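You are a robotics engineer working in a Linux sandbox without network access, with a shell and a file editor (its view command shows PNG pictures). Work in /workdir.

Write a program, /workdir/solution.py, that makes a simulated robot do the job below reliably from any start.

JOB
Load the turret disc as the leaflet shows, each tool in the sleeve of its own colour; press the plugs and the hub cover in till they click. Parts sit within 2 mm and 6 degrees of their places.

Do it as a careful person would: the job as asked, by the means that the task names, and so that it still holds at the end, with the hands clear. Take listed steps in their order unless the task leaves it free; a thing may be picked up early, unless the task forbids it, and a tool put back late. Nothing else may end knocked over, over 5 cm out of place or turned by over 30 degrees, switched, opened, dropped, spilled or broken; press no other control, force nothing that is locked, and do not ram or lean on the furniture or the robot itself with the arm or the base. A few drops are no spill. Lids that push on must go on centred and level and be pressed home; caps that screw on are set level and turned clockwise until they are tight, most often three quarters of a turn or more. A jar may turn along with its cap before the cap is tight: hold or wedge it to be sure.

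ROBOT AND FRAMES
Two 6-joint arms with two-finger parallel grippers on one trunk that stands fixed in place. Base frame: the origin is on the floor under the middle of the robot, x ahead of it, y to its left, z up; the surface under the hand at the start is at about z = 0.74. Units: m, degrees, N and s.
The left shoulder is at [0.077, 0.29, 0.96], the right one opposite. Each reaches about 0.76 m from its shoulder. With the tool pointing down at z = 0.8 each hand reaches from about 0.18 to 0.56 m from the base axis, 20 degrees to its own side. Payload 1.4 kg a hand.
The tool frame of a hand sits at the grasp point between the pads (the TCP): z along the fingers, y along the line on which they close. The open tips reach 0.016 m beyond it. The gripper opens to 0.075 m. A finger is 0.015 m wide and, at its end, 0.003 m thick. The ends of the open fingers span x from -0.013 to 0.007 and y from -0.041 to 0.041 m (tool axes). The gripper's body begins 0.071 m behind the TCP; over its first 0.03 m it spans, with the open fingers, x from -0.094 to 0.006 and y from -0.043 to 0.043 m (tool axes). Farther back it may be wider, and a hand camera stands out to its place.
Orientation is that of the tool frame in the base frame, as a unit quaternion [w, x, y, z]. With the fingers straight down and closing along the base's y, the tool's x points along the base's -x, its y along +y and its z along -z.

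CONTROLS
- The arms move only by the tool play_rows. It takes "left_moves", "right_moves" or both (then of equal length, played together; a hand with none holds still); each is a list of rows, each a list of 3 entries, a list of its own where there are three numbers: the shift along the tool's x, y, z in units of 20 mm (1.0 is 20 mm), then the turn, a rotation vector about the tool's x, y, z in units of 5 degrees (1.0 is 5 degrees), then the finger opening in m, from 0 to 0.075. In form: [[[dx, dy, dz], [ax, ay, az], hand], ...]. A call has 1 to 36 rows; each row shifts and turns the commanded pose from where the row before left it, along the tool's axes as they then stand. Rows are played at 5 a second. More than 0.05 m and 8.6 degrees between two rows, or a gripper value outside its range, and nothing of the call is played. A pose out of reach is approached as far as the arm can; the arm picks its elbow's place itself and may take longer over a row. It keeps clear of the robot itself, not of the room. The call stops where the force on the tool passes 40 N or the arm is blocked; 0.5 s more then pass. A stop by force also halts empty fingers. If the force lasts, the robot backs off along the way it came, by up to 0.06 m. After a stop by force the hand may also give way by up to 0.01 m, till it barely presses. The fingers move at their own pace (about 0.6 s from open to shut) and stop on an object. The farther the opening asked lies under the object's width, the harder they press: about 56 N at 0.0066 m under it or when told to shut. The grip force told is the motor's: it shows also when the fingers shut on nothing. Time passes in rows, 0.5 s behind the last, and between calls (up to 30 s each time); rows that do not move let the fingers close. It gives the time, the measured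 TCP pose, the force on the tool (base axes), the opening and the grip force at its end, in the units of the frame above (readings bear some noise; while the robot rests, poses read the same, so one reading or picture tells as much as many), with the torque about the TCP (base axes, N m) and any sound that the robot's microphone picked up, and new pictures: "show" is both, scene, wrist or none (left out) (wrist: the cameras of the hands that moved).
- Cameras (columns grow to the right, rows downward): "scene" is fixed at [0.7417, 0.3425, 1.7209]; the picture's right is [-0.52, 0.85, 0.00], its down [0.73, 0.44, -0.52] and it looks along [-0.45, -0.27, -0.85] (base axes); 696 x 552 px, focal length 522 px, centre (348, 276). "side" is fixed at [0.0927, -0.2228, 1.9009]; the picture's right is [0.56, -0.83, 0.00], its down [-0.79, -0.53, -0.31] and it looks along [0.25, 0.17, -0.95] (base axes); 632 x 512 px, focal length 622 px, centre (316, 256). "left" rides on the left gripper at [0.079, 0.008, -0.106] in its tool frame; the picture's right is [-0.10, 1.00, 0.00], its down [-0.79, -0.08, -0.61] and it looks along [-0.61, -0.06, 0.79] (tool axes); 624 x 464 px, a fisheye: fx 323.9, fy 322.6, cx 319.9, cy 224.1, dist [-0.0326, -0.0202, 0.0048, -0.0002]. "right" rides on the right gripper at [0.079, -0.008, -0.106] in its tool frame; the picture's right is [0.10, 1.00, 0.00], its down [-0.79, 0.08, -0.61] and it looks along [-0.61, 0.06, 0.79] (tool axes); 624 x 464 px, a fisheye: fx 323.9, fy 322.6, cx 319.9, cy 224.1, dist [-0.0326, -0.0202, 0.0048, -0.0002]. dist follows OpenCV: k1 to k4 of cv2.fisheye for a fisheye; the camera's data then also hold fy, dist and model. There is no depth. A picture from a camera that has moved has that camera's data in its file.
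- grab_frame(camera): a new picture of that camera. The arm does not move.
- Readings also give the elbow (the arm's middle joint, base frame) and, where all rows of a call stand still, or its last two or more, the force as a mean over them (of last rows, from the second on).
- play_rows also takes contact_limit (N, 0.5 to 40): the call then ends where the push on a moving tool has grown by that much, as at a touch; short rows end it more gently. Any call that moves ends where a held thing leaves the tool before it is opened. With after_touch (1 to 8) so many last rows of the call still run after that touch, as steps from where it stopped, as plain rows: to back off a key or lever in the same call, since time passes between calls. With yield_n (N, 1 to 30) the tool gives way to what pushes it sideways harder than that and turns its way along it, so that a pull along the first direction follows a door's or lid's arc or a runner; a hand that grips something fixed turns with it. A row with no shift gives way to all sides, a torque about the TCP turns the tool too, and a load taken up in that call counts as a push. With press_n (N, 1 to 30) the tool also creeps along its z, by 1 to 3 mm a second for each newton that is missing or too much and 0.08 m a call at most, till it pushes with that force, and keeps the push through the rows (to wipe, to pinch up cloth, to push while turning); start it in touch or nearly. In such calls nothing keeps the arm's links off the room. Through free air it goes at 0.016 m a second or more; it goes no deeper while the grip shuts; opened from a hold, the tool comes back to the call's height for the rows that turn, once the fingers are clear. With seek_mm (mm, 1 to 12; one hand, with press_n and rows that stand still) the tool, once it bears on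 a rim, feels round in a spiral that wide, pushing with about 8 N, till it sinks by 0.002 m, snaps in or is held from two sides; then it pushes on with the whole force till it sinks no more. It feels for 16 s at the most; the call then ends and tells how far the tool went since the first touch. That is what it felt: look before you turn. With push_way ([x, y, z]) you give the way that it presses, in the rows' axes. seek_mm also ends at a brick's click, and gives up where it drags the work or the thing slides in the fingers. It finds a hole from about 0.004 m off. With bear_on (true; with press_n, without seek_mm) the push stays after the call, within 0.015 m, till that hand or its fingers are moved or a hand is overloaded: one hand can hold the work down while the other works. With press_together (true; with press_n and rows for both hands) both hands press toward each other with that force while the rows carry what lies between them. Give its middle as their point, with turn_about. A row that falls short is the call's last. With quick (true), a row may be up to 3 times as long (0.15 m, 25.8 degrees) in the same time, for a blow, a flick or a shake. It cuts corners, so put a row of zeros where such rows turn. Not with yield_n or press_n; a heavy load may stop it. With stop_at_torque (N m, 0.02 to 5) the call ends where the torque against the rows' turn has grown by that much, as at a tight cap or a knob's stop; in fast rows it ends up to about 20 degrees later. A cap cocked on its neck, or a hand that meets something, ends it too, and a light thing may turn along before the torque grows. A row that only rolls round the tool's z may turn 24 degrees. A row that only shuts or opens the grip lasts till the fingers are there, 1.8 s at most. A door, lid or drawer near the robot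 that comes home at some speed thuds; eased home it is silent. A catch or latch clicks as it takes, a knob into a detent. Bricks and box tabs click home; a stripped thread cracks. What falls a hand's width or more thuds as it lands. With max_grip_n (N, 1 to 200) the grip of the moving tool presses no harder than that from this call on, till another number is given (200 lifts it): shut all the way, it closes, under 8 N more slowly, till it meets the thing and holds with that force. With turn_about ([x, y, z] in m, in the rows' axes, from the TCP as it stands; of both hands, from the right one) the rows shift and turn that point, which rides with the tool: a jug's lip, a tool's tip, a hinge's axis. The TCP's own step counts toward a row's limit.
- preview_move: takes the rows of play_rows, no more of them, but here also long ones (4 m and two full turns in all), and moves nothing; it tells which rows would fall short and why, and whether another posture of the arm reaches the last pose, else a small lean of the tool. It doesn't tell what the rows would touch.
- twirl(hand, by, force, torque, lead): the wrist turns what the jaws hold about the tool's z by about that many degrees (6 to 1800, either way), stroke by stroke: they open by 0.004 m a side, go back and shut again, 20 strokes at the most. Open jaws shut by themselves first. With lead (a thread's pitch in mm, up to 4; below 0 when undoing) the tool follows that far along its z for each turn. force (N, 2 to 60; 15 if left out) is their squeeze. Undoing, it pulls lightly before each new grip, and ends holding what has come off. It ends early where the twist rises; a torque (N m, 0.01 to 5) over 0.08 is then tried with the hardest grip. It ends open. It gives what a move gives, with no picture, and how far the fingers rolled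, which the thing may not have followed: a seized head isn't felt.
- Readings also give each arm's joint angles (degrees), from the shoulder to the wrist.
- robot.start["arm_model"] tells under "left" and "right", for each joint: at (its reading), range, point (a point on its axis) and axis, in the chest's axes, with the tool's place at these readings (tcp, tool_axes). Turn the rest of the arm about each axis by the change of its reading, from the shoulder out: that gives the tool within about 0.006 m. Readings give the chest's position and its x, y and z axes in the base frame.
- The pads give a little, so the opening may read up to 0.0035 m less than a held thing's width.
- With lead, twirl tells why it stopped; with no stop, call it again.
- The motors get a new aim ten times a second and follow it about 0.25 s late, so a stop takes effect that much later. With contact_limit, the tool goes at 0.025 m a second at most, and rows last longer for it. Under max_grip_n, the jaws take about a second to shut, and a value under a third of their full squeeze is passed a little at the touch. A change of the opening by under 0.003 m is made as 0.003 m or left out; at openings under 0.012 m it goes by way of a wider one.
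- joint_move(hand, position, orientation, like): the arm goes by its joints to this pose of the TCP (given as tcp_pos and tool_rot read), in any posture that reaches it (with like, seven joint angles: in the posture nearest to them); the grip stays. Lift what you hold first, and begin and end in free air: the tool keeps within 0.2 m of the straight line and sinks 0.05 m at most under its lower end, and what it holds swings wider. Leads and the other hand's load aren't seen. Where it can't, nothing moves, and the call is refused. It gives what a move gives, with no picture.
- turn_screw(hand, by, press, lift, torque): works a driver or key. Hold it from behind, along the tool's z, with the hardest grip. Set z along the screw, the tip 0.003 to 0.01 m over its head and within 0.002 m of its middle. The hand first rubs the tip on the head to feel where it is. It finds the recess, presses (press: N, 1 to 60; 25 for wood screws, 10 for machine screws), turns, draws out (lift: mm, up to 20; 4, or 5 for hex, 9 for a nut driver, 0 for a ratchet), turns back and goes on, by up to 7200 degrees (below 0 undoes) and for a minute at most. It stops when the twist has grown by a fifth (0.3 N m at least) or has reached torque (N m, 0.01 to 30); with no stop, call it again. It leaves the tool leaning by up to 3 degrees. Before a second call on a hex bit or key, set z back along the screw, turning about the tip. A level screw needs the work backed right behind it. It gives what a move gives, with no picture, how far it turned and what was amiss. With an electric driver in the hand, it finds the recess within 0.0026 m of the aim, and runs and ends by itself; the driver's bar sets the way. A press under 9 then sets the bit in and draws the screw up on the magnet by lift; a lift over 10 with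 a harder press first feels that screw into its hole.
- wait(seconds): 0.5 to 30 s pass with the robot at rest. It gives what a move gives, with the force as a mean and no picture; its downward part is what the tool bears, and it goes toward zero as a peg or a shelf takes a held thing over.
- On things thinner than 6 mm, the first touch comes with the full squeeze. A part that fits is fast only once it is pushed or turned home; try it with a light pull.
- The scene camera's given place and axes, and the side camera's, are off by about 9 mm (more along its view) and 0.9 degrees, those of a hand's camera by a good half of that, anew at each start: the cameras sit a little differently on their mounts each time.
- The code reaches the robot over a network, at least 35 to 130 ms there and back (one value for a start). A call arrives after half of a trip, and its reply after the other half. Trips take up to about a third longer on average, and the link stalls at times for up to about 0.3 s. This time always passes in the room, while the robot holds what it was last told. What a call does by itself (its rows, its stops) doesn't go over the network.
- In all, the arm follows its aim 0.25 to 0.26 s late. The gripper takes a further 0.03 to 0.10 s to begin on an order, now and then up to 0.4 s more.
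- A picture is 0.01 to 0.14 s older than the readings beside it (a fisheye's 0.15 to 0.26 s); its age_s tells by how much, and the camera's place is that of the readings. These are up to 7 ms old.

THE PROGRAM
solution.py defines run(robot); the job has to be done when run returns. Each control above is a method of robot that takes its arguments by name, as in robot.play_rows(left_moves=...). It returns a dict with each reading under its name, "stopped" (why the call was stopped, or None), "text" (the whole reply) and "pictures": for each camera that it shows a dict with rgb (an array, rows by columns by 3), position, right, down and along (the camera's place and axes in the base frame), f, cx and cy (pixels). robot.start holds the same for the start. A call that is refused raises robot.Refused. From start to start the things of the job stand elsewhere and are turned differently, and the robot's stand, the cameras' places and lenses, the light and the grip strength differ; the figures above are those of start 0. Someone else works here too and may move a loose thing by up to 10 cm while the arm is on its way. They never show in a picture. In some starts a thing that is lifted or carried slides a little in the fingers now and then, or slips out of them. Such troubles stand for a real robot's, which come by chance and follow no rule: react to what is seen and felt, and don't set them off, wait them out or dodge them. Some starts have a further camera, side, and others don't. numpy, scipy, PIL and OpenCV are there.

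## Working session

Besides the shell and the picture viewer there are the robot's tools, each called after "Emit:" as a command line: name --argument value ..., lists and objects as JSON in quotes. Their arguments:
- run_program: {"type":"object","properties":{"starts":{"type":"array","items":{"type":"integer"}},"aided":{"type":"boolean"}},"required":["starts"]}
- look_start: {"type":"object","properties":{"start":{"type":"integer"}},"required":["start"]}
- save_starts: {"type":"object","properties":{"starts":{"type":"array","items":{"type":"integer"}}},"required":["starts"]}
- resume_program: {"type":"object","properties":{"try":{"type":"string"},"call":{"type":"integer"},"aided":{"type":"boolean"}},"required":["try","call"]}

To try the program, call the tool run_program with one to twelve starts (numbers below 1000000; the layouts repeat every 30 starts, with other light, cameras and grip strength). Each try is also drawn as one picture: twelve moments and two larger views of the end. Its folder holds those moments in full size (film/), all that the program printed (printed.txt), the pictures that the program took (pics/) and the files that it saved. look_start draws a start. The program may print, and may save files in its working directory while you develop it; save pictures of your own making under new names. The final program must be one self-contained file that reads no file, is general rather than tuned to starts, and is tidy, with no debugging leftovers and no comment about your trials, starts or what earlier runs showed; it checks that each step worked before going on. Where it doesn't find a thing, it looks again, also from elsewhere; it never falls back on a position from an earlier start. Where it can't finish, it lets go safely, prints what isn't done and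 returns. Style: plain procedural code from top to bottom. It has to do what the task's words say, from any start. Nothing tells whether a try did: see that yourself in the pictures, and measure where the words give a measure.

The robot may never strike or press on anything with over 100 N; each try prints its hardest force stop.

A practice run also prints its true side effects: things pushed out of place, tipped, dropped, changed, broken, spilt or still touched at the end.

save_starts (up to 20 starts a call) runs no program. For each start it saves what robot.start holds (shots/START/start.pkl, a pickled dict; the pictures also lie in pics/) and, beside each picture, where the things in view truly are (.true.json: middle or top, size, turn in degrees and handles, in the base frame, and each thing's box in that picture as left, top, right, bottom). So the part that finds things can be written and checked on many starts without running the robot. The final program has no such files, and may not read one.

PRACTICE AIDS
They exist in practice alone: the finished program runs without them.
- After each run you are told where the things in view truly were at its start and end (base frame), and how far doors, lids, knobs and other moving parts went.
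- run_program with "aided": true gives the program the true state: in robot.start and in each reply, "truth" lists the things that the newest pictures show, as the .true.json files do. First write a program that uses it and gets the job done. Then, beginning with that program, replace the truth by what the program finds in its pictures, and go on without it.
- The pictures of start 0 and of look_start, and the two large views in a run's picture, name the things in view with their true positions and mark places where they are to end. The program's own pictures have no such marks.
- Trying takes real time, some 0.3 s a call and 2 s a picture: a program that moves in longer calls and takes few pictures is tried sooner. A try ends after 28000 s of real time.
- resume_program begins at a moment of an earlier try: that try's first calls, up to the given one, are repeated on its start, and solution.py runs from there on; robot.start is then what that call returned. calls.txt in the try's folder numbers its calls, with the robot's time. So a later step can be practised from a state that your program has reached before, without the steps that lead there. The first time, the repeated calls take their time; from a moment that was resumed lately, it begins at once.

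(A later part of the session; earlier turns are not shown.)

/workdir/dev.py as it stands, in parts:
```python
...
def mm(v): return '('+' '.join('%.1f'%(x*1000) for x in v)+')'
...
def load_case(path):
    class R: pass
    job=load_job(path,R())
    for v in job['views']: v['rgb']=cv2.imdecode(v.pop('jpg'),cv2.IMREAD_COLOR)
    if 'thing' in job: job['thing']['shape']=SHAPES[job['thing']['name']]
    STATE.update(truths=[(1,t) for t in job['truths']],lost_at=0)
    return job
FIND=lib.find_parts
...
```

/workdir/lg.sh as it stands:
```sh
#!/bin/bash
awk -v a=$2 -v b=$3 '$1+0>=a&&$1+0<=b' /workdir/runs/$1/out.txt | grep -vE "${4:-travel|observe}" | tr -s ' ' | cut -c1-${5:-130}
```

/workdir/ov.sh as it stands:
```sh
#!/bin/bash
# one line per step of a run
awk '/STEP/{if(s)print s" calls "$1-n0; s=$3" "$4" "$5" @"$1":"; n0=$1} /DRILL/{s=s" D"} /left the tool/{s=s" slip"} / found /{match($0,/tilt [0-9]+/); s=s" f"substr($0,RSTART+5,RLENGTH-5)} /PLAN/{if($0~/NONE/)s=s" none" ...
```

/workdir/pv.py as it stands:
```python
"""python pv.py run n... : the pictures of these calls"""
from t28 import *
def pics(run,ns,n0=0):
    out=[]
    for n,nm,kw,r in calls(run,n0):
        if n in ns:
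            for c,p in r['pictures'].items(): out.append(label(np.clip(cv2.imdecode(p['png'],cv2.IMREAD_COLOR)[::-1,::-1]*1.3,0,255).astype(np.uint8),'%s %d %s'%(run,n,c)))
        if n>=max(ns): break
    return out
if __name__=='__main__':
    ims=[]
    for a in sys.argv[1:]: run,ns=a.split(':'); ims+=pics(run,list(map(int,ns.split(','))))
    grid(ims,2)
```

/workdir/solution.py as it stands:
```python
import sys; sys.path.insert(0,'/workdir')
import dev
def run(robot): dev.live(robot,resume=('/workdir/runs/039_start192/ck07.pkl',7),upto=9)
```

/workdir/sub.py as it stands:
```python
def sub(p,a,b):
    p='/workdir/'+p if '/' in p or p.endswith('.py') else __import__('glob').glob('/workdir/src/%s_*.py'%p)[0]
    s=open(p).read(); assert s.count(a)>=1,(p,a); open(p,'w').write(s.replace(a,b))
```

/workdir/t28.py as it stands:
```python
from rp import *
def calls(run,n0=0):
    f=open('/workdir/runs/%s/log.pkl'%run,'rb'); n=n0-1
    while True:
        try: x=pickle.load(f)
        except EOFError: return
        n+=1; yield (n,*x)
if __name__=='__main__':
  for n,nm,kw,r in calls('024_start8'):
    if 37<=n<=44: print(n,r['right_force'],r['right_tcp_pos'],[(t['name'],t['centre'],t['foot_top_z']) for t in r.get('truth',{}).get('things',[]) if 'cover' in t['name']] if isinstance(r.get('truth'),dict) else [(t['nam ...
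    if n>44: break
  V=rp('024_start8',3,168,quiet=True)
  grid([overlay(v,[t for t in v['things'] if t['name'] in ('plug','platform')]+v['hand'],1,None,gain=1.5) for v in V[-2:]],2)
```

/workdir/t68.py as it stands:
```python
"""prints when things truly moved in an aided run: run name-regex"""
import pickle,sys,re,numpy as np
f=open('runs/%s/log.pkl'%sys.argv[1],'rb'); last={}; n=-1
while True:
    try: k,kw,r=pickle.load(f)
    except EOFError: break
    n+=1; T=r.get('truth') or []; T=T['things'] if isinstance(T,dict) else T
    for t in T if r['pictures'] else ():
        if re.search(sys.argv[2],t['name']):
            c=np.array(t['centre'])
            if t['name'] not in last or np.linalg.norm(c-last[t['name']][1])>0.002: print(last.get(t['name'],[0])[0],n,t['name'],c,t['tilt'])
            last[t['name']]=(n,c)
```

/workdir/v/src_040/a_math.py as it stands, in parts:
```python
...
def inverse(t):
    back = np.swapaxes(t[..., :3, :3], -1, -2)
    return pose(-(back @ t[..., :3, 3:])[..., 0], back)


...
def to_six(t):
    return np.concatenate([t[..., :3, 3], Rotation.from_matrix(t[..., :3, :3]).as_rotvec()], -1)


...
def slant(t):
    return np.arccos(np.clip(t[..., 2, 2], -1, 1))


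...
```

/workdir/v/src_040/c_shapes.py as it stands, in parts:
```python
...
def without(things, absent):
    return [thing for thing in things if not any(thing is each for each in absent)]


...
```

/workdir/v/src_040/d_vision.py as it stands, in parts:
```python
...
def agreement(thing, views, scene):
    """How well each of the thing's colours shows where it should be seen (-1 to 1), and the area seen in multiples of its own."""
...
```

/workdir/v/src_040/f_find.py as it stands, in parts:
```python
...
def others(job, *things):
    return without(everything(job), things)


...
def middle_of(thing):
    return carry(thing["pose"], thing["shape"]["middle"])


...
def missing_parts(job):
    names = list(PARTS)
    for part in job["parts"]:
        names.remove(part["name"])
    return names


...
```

```bash
cd /workdir; export OMP_NUM_THREADS=1 OPENBLAS_NUM_THREADS=1; python - <<'E'
from sub import sub
sub('j','''    """Measures how the part sits in the fingers, where it may have slid down or pivoted."""''',
'''    """Measures how the part sits in the fingers, where it may have slid down or pivoted. A long slide needs strong evidence."""''')
sub('j','''        better, grip = max(trials, key=lambda trial: trial[0])
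''','''        better, grip = max(((score - 6 * slide, grip) for slide, (score, grip) in zip(slides, trials)), key=lambda trial: trial[0])
''')
sub('k','''    off = to_six(inverse(goal) @ part["pose"])
''','''    off, colours = to_six(inverse(goal) @ part["pose"]), agreement(part, [view], others(job, part))[0]
''')
sub('k','''"%.2f" % agreement(part, [view], others(job, part))[0])''','''"%.2f" % colours)''')
sub('k','''return share > 0.38 and np.abs''','''return share > 0.35 and colours > -0.25 and np.abs''')
E
./lg.sh 039_start202 270 515 'travel|observe|in the way|LOST|confirm|grip|NONE' 150 | head -70; python t68.py 039_start202 'holder' | tail -5
```

```text
 270 seated? (-0.4 0.1 -0.9) [-0.5 -0.6 0.2] 0.81 0.78
 270 STEP 7 holder 6 sim 684 real 778 cpu 147
 272 PLAN holder 6 left c2.6 lean26 j456 -47,-4,-9>-74,9,20 gap8 at (614.2 462.4 740.1)
 276 down (1.1 0.6 3.3)
 278 shut (-0.6 0.7 -1.2) width 43.9
 281 DRILL holder (476.4 277.9 864.0)
 288 closely (534.9 229.8 766.4) 
 292 found holder (568.1 200.5 764.5) tilt 90 rating 1.35 share 0.73 TRUE off (-0.3 8.8 -0.5) tilt 90
 292 missing []
 294 SHOVE left c35.1 way165 lean2 j3-6 3,-45,2,3 tip(40.6 -10.9 -26.4) at (376.8 256.3 779.7)
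 302 found holder (379.1 249.8 810.1) tilt 180 rating 1.20 share 0.52 TRUE off (8.9 0.2 -12.1) tilt 65
 302 closely (379.1 249.8 775.1) holder
 306 missing ['holder']
 322 missing ['holder']
 322 closely (523.5 209.4 755.0) 
 327 closely (553.3 384.3 755.0) 
 331 closely (578.0 91.2 755.0) 
 336 closely (519.6 -25.1 755.0) 
 342 closely (600.4 -243.1 755.0) 
 347 GONE holder [([0.388, 0.25, 0.763], 65)]
 350 SHOVE left c55.8 way-15 lean9 j3-6 0,-55,1,48 tip(-37.7 10.1 -13.4) at (533.2 233.0 764.6)
 353 down (-0.7 -0.3 1.3)
 357 shoved (25.9 -1.2 -0.6)
 358 shoved (25.1 -1.7 -3.7)
 364 found holder (382.5 239.1 818.3) tilt 165 rating 1.37 share 0.69 TRUE off (9.9 2.7 -21.6) tilt 65
 364 closely (378.1 247.3 784.6) holder
 367 missing ['holder']
 383 found holder (573.3 194.7 764.3) tilt 90 rating 1.37 share 0.78 TRUE off (-0.8 8.3 -0.3) tilt 90
 383 closely (548.8 219.7 764.3) holder
 388 found holder (573.2 194.8 764.6) tilt 90 rating 1.40 share 0.75 TRUE off (-0.7 8.3 -0.6) tilt 90
 388 missing []
 390 SHOVE left c54.3 way75 lean13 j3-6 -11,-53,5,44 tip(-9.3 -34.8 -12.7) at (539.8 228.8 764.6)
 395 down (1.0 -0.8 2.9)
 397 shoved (15.0 24.1 6.3)
 398 shoved (15.2 24.9 6.1)
 404 found holder (582.8 210.5 761.7) tilt 90 rating 1.34 share 0.76 TRUE off (-0.4 8.8 0.1) tilt 90
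 404 closely (561.4 238.2 761.9) holder
 408 found holder (582.8 210.5 762.0) tilt 90 rating 1.38 share 0.75 TRUE off (-0.3 8.9 -0.1) tilt 90
 408 missing []
 410 PLAN holder 6 left c11.8 lean-52 j456 -73,-27,-44>-17,-23,25 gap8 at (582.8 210.5 762.0) STAGED (270.0 360.0)
 416 down (0.6 0.5 3.3)
 418 shut (-0.2 0.3 0.2) width 43.9
 431 PLAN holder 6 left c0.4 lean2 j456 -60,4,54>-37,2,18 gap8 at (269.0 359.7 740.0)
 437 down (1.8 1.7 1.9)
 440 shut (-0.9 -0.6 -0.5) width 43.9
 442 ! stopped in row 8 (left hand): the held thing left the tool; the commanded pose is now the measured one stopped in row 8 (left hand): the held t
 450 found holder (261.7 361.5 740.1) tilt 0 rating 1.33 share 0.79 TRUE off (-2.7 3.5 -0.2) tilt 0
 450 missing []
 453 PLAN holder 6 left c0.4 lean2 j456 -60,3,51>-38,2,18 gap8 at (261.7 361.5 740.1)
 461 found holder (267.8 494.8 762.0) tilt 90 rating 1.28 share 0.75 TRUE off (-4.8 3.9 0.1) tilt 90
 461 closely (282.8 463.1 761.9) holder
 466 found holder (268.1 494.8 762.0) tilt 90 rating 1.39 share 0.76 TRUE off (-4.9 3.9 0.0) tilt 90
 466 missing []
 468 PLAN holder 6 left c13.3 lean62 j456 -61,29,-68>-139,0,3 gap4 at (268.1 494.8 762.0) STAGED (310.0 -120.0)
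 472 down (-1.4 -0.9 1.4)
 474 shut (-0.4 -0.4 -0.8) width 43.9
 488 PLAN holder 6 left c0.5 lean8 j456 -29,0,2>-45,3,19 gap8 at (311.2 -122.4 740.0)
 493 down (-0.3 -0.3 0.6)
 494 shut (-0.0 -0.7 0.1) width 43.9
 503 dip (0.7 -0.9 3.1) (3.2 -1.5 -0.4)
 504 push (2.5 -1.5 -1.8)
 505 seen (3.7 -2.1 -0.3)
 509 dip (0.0 0.3 4.5) (0.9 0.4 -5.4)
 510 slide (1.5 0.2 17.7)
 512 slide (1.9 0.2 0.6)
 515 seated? (-0.1 -0.3 -0.0) [0.4 0.1 -0.1] 0.78 0.80
 515 STEP 8 holder 0 sim 1534 real 1713 cpu 434
 515 BUDGET
 515 FAILED holder 0
 515 STEP 9 white sleeve 4 sim 1534 real 1715 cpu 435
1211 1217 tool holder [0.49  0.04  0.799] 0
1217 1217 tool holder [0.515 0.1   0.799] 0
1217 1217 tool holder [0.388 0.25  0.763] 65
1217 1217 tool holder [0.37  0.04  0.799] 0
1217 1217 tool holder [0.43  0.185 0.799] 0
```

```bash
cd /workdir; export OMP_NUM_THREADS=1 OPENBLAS_NUM_THREADS=1; python pv.py 039_start202:303,304,305,306; ./lg.sh 039_start202 292 306 'travel' 150
```

```text
 292 observe (-1.9 -2.9 0.0) [-0.2 -0.2 0.2] 0.66 631
 292 found holder (568.1 200.5 764.5) tilt 90 rating 1.35 share 0.73 TRUE off (-0.3 8.8 -0.5) tilt 90
 292 missing []
 292 in the way [] 
 292 PLAN holder 6 NONE
 294 SHOVE left c35.1 way165 lean2 j3-6 3,-45,2,3 tip(40.6 -10.9 -26.4) at (376.8 256.3 779.7)
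 295 observe (-1.7 -0.7 -1.4) [-0.1 -0.2 0.0] 0.70 1080
 295 confirm holder (2.8 -0.1 0.0) 0.61 0.44
 296 observe (-0.4 -0.3 0.5) [0.0 0.1 0.0] 0.70 994
 296 confirm holder (0.1 -0.6 0.0) 0.60 0.40
 296 LOST holder
 298 observe (-0.1 -1.4 -0.9) [0.1 0.1 0.1] 0.78 387
 299 observe (-1.2 -0.1 -3.1) [-0.1 -0.4 -0.0] 0.76 881
 300 observe (-0.5 -0.9 -2.5) [-0.1 -0.3 0.1] 0.75 825
 301 observe (-0.9 -0.7 -3.5) [-0.1 -0.5 0.1] 0.74 911
 302 observe (-1.8 -1.2 -2.8) [-0.1 -0.2 0.2] 0.75 850
 302 found holder (379.1 249.8 810.1) tilt 180 rating 1.20 share 0.52 TRUE off (8.9 0.2 -12.1) tilt 65
 302 closely (379.1 249.8 775.1) holder
 303 observe (-2.8 -0.8 -1.3) [-0.1 -0.3 0.1] 0.66 931
 304 observe (-2.1 0.0 -3.3) [-0.1 -0.4 0.0] 0.65 770
 306 observe (-3.3 -4.0 -0.3) [-0.2 -0.1 0.3] 0.66 570
 306 missing ['holder']
```

View /workdir/v/m.png

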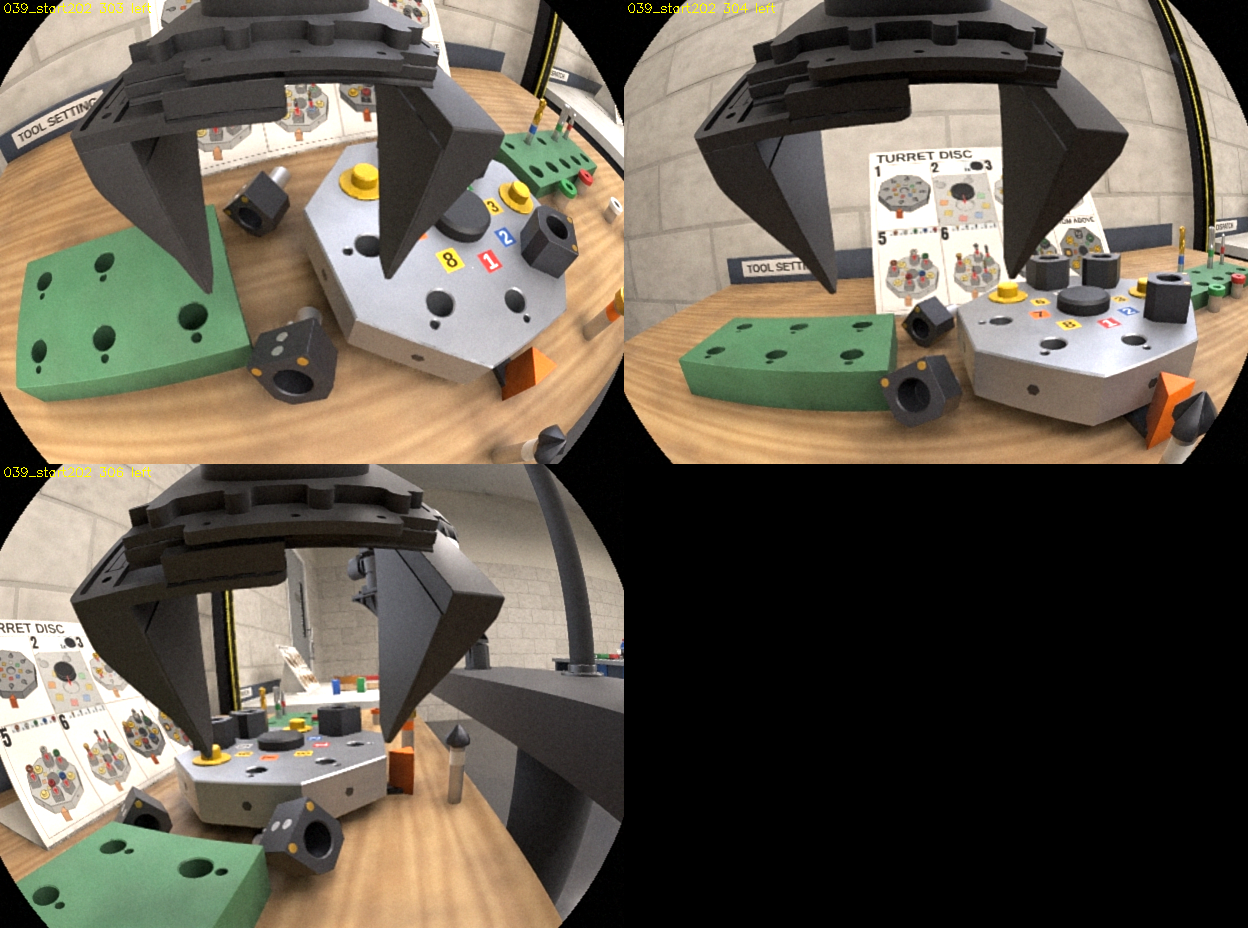

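```bash
cd /workdir; export OMP_NUM_THREADS=1 OPENBLAS_NUM_THREADS=1; grep -l load_case t*.py; ls runs/03*/find_*.pkl | wc -l; cat > t89.py <<'E'
"""re-runs the saved searches for holders and compares with the truth: t89.py out.txt files..."""
from dev import *
import dev,glob
lib.note=lambda *a:None
def check(f):
    job=load_case(f)
    if 'holder' not in missing_parts(job) or not job['truths']: return
    known=list(job['parts']); t0=time.time(); FIND(job,job['views'],job['low'],job['high']); out=[]
    for p in without(job['parts'],known):
        if p['name']!='holder': continue
        T=[t for t in job['truths'] if t['name']=='tool holder']; t=min(T,key=lambda t:np.linalg.norm(middle_of(p)-t['centre']))
        e=np.array(t['centre'])-middle_of(p); bad=abs(slant(p['pose'])/DEG-t['tilt'])>12 or abs(e[2])>0.005 or np.linalg.norm(e)>0.02
        out.append('%s tilt %.0f/%d %s r%.2f s%.2f'%('BAD' if bad else 'ok',slant(p['pose'])/DEG,t['tilt'],mm(e),p['rating'],p['share']))
    print(f[5:],len(job['views']),'%.0fs'%(time.time()-t0),out or 'NONE',flush=True)
if __name__=='__main__':
    for f in sys.argv[1:]: check(f)
E
python t89.py runs/039_start202/find_02[0-9]*.pkl runs/039_start202/find_03[0-8]*.pkl
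```

```text
t64.py
t65.py
t66.py
t67.py
t71.py
t72.py
t78.py
809
039_start202/find_0220.pkl 5 15s ['BAD tilt 180/65 (9.1 -0.1 -12.1) r1.20 s0.52']
039_start202/find_0224.pkl 8 18s ['BAD tilt 143/65 (3.5 -10.0 -26.8) r1.06 s0.54']
039_start202/find_0288.pkl 5 14s ['BAD tilt 146/90 (13.1 -2.5 -10.0) r1.19 s0.51']
039_start202/find_0292.pkl 8 6s ['ok tilt 90/90 (-0.3 8.8 -0.5) r1.36 s0.73']
039_start202/find_0302.pkl 5 15s ['BAD tilt 180/65 (8.9 0.2 -12.1) r1.20 s0.53']
039_start202/find_0306.pkl 8 18s NONE
039_start202/find_0322.pkl 23 29s NONE
039_start202/find_0327.pkl 26 7s NONE
039_start202/find_0331.pkl 29 2s NONE
039_start202/find_0336.pkl 32 12s NONE
039_start202/find_0342.pkl 35 7s NONE
039_start202/find_0347.pkl 38 5s NONE
039_start202/find_0364.pkl 5 13s ['BAD tilt 164/65 (9.8 2.8 -21.2) r1.35 s0.68', 'BAD tilt 152/90 (15.1 -4.7 -12.7) r1.18 s0.52']
039_start202/find_0367.pkl 8 15s NONE
039_start202/find_0383.pkl 23 28s ['ok tilt 90/90 (-0.8 8.3 -0.3) r1.35 s0.78']
039_start202/find_0388.pkl 26 6s ['ok tilt 90/90 (-0.7 8.3 -0.6) r1.40 s0.75']
```

```bash
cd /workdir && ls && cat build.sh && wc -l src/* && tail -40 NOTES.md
```

```text
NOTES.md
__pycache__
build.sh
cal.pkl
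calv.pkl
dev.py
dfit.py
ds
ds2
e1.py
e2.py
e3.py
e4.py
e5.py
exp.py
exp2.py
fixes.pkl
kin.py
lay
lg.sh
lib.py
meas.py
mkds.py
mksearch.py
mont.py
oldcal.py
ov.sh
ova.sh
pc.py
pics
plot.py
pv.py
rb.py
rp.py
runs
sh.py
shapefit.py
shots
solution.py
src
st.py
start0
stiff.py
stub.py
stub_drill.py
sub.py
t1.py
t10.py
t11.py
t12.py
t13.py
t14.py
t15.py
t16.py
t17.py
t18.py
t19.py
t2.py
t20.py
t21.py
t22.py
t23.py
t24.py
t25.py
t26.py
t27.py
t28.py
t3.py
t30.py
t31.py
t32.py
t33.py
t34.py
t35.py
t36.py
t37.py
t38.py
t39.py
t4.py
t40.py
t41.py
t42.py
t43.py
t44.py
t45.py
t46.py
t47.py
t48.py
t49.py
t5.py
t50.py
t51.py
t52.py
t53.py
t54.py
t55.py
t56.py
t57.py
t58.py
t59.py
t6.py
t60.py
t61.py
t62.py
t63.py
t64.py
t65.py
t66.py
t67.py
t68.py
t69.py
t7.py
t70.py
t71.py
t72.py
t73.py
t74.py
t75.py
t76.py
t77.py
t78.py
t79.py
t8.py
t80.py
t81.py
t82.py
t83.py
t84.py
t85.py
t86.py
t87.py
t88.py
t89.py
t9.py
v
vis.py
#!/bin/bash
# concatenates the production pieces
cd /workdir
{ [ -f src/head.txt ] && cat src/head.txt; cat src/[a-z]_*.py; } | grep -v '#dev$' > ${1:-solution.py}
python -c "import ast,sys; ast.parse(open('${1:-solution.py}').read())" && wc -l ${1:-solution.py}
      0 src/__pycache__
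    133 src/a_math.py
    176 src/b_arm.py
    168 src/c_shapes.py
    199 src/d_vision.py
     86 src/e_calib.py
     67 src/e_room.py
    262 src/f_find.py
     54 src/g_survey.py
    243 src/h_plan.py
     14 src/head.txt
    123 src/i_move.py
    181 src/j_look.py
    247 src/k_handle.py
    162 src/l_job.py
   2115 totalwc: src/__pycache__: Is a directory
```

```bash
cd /workdir && cat src/f_find.py
```

```text
# ---------------------------------------------------------------- finding things

PARTS = ["cover"] + ["plug"] * 3 + ["holder"] * 5 + [colour + kind for kind in (" sleeve", " tool") for colour in SHANKS]


def everything(job):
    return job["fixtures"] + [job["disc"]] + job["parts"]


def others(job, *things):
    return without(everything(job), things)


def loose(job, name=None):
    return [part for part in job["parts"] if name in (None, part["name"]) and not part["done"]]


def middle_of(thing):
    return carry(thing["pose"], thing["shape"]["middle"])


def is_within(place, low, high):
    return (place[:2] > low).all() and (place[:2] < high).all()


def is_over(thing, place):
    corners, local = thing["shape"]["corners"], carry(inverse(thing["pose"]), place)
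    return ((local > corners.min(0)) & (local < corners.max(0)))[..., :2].all(-1)


def seat_of(job, name, station):
    place = job["disc"]["pose"] @ (pose([0, 0, 0.06]) if station is None else STATIONS[station])
    return raised(place, SEAT_HEIGHTS[name.split()[-1]])


def sockets(job, name):
    """The poses in which a part of this name may stand in its rack or in the seat that is being filled."""
    rack_name, places = SOCKETS.get(name.split()[-1], ("", []))
    racks = [rack["pose"] for rack in job["fixtures"] if rack["name"] == rack_name]
    seats = [seat_of(job, *job["step"])] if job["step"] and job["step"][0] == name else []
    return [rack @ pose(np.array(at) / 1000) @ spin(2, np.pi) for rack in racks for at in places] + seats


def settle(thing, views, scene, reach=10, blur=1.2):
    """Slides and turns a thing on its support till it suits the pictures, and rates it."""
    turn = 0.15 if thing["kind"] in ("holder", "rack", "leaflet") or slant(thing["pose"]) > 0.2 else 1e-4
    result = fit([thing], views, scene, [0.01, 0.01, 1e-4, 1e-4, 1e-4, turn], reach, pose(middle_of(thing)), blur)
    colours, share = agreement(thing, views, scene)[0], result["share"]
    thing.update(colours=colours, share=share, rating=colours + share * result["amount"] / (result["amount"] + 8))
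    return thing


def best_first(things):
    return sorted(things, key=lambda thing: -thing["rating"])


def find_platform(job, views):
    """Refits the robot's platform. Of two edges that suit, the outer one is the table's."""
    table, platform, _ = job["fixtures"]
    places = pose(np.outer(np.linspace(-0.02, 0.02, 5), [1, 0, 0])) @ platform["pose"] @ spin(2, heading(table["pose"]))
    trials = [settle(dict(platform, pose=place), views, others(job, platform)) for place in places]
    job["fixtures"][1] = max(trials, key=lambda trial: min(trial["share"], 0.36) - 1.5 * trial["pose"][0, 3])
    note("platform", mm(job["fixtures"][1]["pose"][:2, 3]), "%.2f" % job["fixtures"][1]["share"])  #dev


def find_fixtures(job, views, low, high):
    """Finds the two racks and the leaflet in a region, or finds them anew if they have shifted."""
    chart = make_chart(views, job["fixtures"][:3] + [job["disc"]], low, high, 0.006)
    for name, widest in (("tool rack", 90), ("holder rack", 90), ("leaflet", 40)):
        known = [thing for thing in job["fixtures"] if thing["name"] == name]
        if all(is_within(middle_of(thing), low, high) for thing in known):
            scene = others(job, *known)
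            least = max([0.6] + [settle(dict(thing), views, scene, 4, 1.5)["rating"] + 0.1 for thing in known])
            places = sweep(chart, SHAPES[name], pose([0, 0, TABLE]), np.arange(-widest, widest, 5) * DEG, 3)
            found = best_first(settle(make_thing(name, place), views, scene, 12, 1.5) for place in places)
            if found and found[0]["rating"] > least:
                note("  fixture", name, mm(found[0]["pose"][:3, 3]), "%.2f > %.2f" % (found[0]["rating"], least)) if known else 0  #dev
                job["fixtures"] = without(job["fixtures"], known) + found[:1]


def nearest_views(views, place, count):
    """The pictures that show a place best."""
    def worth(view):
        offset = place - view["camera"][:3, 3]
        far = trace(view["camera"][:3, 3], unit(offset)[None], view["hand"])[0][0]
        return is_valid(view, pixels(view, place)) * (0.3 + (far > 1)) / np.linalg.norm(offset)
    return [view for view in sorted(views, key=worth)[-count:] if worth(view) > 0]


def is_known(job, thing):
    """Whether a loose part has been found at this thing's place already."""
    return any(np.linalg.norm((middle_of(thing) - middle_of(part))[:2]) < 0.022 for part in loose(job))


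def is_in_reach(job, place):
    return min(np.linalg.norm((place - arm["base"])[:2]) for arm in job["arms"]) < 0.72 and not any(
        is_over(thing, place) for thing in job["fixtures"] if thing["name"] == "leaflet")


def is_free_table(job, place):
    table, _, *standing = job["fixtures"]
    taken = any(is_over(thing, place) for thing in standing) or distance(pose(place), job["disc"]["pose"]) < 0.11
    return is_over(table, place) and is_in_reach(job, place) and not taken


def best_fit(name, places, views, scene):
    return best_first(settle(make_thing(name, place), views, scene) for place in places)[0]


def turned_round(place, angles):
    return place @ spin(2, np.array(angles) * DEG)


def is_likely(job, thing):
    return thing["rating"] > 0.7 and thing["share"] > 0.5 and is_in_reach(job, middle_of(thing))


def standing_candidates(job, chart, views, name, count):
    """Rated guesses at parts of one name that stand upright on the table, in a rack or in a seat."""
    turns = np.arange(0, 90, 30) * DEG if name == "holder" else [0.0]
    places = [place for place in sweep(chart, SHAPES[name], pose([0, 0, TABLE]), turns) if is_free_table(job, place[:3, 3])]
    low, high = chart["grid"][0, 0, :2], chart["grid"][-1, -1, :2]
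    for place in places[:2 * count + 2] + [socket for socket in sockets(job, name) if is_within(socket[:, 3], low, high)]:
        near, scene = nearest_views(views, carry(place, SHAPES[name]["middle"]), 6), everything(job)
        if agreement(make_thing(name, place), near, scene)[0] > -0.25:
            for angles in ((0, 45), (0, 22, 45, 67)) if name == "holder" else ():
                place = best_fit(name, turned_round(place, angles), near, scene)["pose"]
            yield best_fit(name, turned_round(place, (0, 90, 180, 270) if name == "holder" else [0]), near, scene)


TUMBLES = np.concatenate([spin(2, np.arange(count) * 2 * np.pi / count) @ spin(1, tilt * DEG)
                          for tilt, count in ((0, 1), (22, 8), (45, 14), (67, 20), (87, 30), (110, 20), (135, 14), (158, 8), (180, 1))])
ON_CHAMFER = spin(2, np.arange(24) * 15 * DEG) @ spin(1, np.pi / 2) @ spin(2, 135 * DEG)


def colour_peaks(chart, colour, size):
    """The points in space at which a patch of this colour and size may be, the likeliest first."""
    levels, shifts, patches = TABLE + np.arange(1, 21) * 0.006, ((0, 0), (2, 0), (-2, 0), (0, 2), (0, -2)), []
    for *_, behind, tints in chart["views"]:
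        votes = np.min([support(tints, colour, np.roll(behind, shift, (0, 1))) for shift in shifts], 0)
        patches.append(cv2.dilate(np.maximum(votes, 0), np.ones((3, 3))))
    cube = np.dstack([gather(chart, patches, level) ** 3 for level in levels])
    cube = gaussian_filter(cube, size / 4 / np.array([chart["cell"], chart["cell"], 0.006]), mode="constant")
    peaks = sorted(np.argwhere((cube == maximum_filter(cube, 9)) & (cube > 0.01)), key=lambda peak: -cube[tuple(peak)])
    return [chart["grid"][i, j] + levels[k] * UP for i, j, k in peaks]


def gap_under(form, places, ground):
    """How high a shape floats at these poses; what stands well above a point of it counts as a wall beside it."""
    points = carry(places, form["points"])
    gaps = points[..., 2] - under(ground, points)
    return np.where(gaps > -0.007, gaps, points[..., 2] - TABLE).min(-1)


def rested(thing, ground):
    """Two poses for a fitted thing: rolled level as it leans, and rocked on till it rests on what is under it."""
    form, turn = thing["shape"], thing["pose"][:3, :3]
    bearing, tilt = np.arctan2(turn[1, 2], turn[0, 2]), slant(thing["pose"])
    roll = heading(inverse(spin(2, bearing) @ spin(1, tilt)) @ thing["pose"]) * (thing["kind"] == "holder")
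    step = np.pi / 4 if abs(np.cos(2 * roll)) < 0.4 else np.pi / 2
    roll = np.round(roll / step) * step if np.sin(tilt) > 0.5 else roll
    rocks, balance = np.linspace(-50, 50, 201) * DEG, form["balance"]
    places = pose(carry(thing["pose"], balance)) @ spin(2, bearing) @ spin(1, tilt + rocks) @ spin(2, roll) @ pose(-balance)
    gaps = gap_under(form, places, ground)
    rest = np.where(gaps == maximum_filter(gaps, 21), np.abs(rocks), 9).argmin()
    return places[100], raised(places[rest], -gaps[rest])


def marking(name):
    """The colour by which a part is searched for, and the corners of what has that colour."""
    form = SHAPES[name]
    colour = next(part["colour"] for part in form["solids"] if COLOURS[part["colour"]] not in form["unmarked"])
    return colour, np.concatenate([part["corners"] for part in form["solids"] if part["colour"] == colour])


def tumbled_guesses(name, places, views, scene, ground):
    """The part at those of these poses that are near the ground, the likeliest first and none much like another."""
    gaps, chosen = gap_under(SHAPES[name], places, ground), []
    guesses = [make_thing(name, place) for place in raised(places, -gaps)[np.abs(gaps) < 0.014]]
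    for guess in sorted(guesses, key=lambda guess: -agreement(guess, views, scene)[0]):
        if all(guess["pose"][:3, 2] @ other["pose"][:3, 2] < np.cos(20 * DEG) for other in chosen):
            chosen.append(guess)
    return chosen


def tumbled_fit(job, views, name, peak):
    """The best guess at a part that lies or leans in any way with its colour near a point, or None."""
    form, scene, near, marked = SHAPES[name], everything(job), nearest_views(views, peak, 5), marking(name)[1]
    ground, trials = cv2.erode(relief(scene)[..., 0], np.ones((3, 3))), []
    anchor = (marked.min(0) + marked.max(0)) / 2
    for stances, point, count in ((TUMBLES, anchor, 9), (TUMBLES, form["middle"], 9), (ON_CHAMFER, anchor, 3))[:2 + (name == "holder")]:
        for thing in tumbled_guesses(name, pose(peak) @ stances @ pose(-point), near[-3:], scene, ground)[:count]:
            for reach in (18, 6):
                fit([thing], near, scene, [0.008, 0.008, 0.004, 0.2, 0.2, 0.2], reach, pose(middle_of(thing)), 1.2)
            trials += [(settle(make_thing(name, place), near, scene), doubt) for place, doubt in zip(rested(thing, ground), (0.1, 0))]
    finals = [(best_fit(name, turned_round(thing["pose"], (0, 90, 180, 270) if name == "holder" else [0]), near, scene), doubt)
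              for thing, doubt in sorted(trials, key=lambda trial: trial[1] - trial[0]["rating"])[:3]]
    return max(finals, key=lambda trial: trial[0]["rating"] - trial[1])[0] if finals else None


def fallen_candidates(job, chart, views, name, count):
    """Rated guesses at parts of one name, in any stance."""
    colour, marked = marking(name)
    peaks = [peak for peak in colour_peaks(chart, colour, np.ptp(marked[:, 0])) if is_in_reach(job, peak)]
    return filter(None, [tumbled_fit(job, views, name, peak) for peak in peaks[:count + 2]])


def fits_poorly(thing):
    return thing["rating"] < 1.1 or thing["share"] < 0.66


def second_opinion(job, views, thing):
    """A part that seems to stand but fits poorly may in truth lie or lean."""
    if not fits_poorly(thing) or slant(thing["pose"]) > 0.01:
        return thing
    other = tumbled_fit(job, views, thing["name"], carry(thing["pose"], marking(thing["name"])[1].mean(0)))
    return other if other and other["rating"] > thing["rating"] + 0.15 else thing


def upside_down(part):
    middle = pose(part["shape"]["middle"])
    return part["pose"] @ middle @ spin(1, np.pi) @ inverse(middle)


def streakiness(place, views):
    """How finely streaked the upper shaft of a tool at this pose is: flutes are, a shank with its broad highlights is not."""
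    total = 0
    for view in views:
        across = unit(np.cross(place[:3, 2], view["camera"][:3, 3] - place[:3, 3]))
        points = carry(place, np.linspace(0.062, 0.092, 21)[:, None, None] * UP) + np.linspace(-0.005, 0.005, 13)[:, None] * across
        patch = np.log(sample(view["rgb"], pixels(view, points)).mean(2) + 8)
        total += np.abs(np.diff(patch, 3, 1)).mean() + 2 * np.abs(np.diff(patch, 2, 0)).mean()
    return total


def missing_parts(job):
    names = list(PARTS)
    for part in job["parts"]:
        names.remove(part["name"])
    return names


def find_parts(job, views, low, high):
    """Searches a region for the parts that are missing: the bulky ones first, so that they are not taken for tools.

    Returns the places of the best guesses that were too weak to be taken."""
    weak = []
    for guess in (standing_candidates, fallen_candidates):
        for tools in (False, True):
            names = [name for name in missing_parts(job) if name.endswith("tool") == tools]
            chart = names and make_chart(views, everything(job), low, high)
            candidates = [thing for name in dict.fromkeys(names) for thing in guess(job, chart, views, name, names.count(name))]
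            job.setdefault("candidates", []).extend(candidates)  #dev
            weak += [thing for thing in candidates if thing["rating"] > 0.3 and not is_likely(job, thing)]
            for thing in best_first(candidates):
                if is_likely(job, thing) and thing["name"] in missing_parts(job) and not is_known(job, thing):
                    job["parts"].append(second_opinion(job, views, thing))
                    thing = job["parts"][-1]; job["candidates"].append(thing)  #dev
                    note("  found", thing["name"], mm(thing["pose"][:3, 3]), "tilt %.0f rating %.2f share %.2f" % (slant(thing["pose"]) / DEG, thing["rating"], thing["share"]), true_state(thing)) if len(names) < 5 else 0  #dev
    return [middle_of(thing) for thing in best_first(weak) if thing["name"] in missing_parts(job)]
```

```bash
cd /workdir && cp -r src v/src_042 && cat stub.py && cp stub.py solution.py && cat t89.py && cat ova.sh
```

```text
import sys; sys.path.insert(0,'/workdir')
import dev
def run(robot): dev.live(robot)
"""re-runs the saved searches for holders and compares with the truth: t89.py out.txt files..."""
from dev import *
import dev,glob
lib.note=lambda *a:None
def check(f):
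    job=load_case(f)
    if 'holder' not in missing_parts(job) or not job['truths']: return
    known=list(job['parts']); t0=time.time(); FIND(job,job['views'],job['low'],job['high']); out=[]
    for p in without(job['parts'],known):
        if p['name']!='holder': continue
        T=[t for t in job['truths'] if t['name']=='tool holder']; t=min(T,key=lambda t:np.linalg.norm(middle_of(p)-t['centre']))
        e=np.array(t['centre'])-middle_of(p); bad=abs(slant(p['pose'])/DEG-t['tilt'])>12 or abs(e[2])>0.005 or np.linalg.norm(e)>0.02
        out.append('%s tilt %.0f/%d %s r%.2f s%.2f'%('BAD' if bad else 'ok',slant(p['pose'])/DEG,t['tilt'],mm(e),p['rating'],p['share']))
    print(f[5:],len(job['views']),'%.0fs'%(time.time()-t0),out or 'NONE',flush=True)
if __name__=='__main__':
    for f in sys.argv[1:]: check(f)
#!/bin/bash
for r in runs/$1_*; do b=$(basename $r); echo "== $b $(grep -m1 ' platform' $r/out.txt | tr -s ' ' | cut -d' ' -f4-) $(grep -E 'loaded|Not done' $r/out.txt | cut -c1-40)"; ./ov.sh $b | grep -v END; done
```

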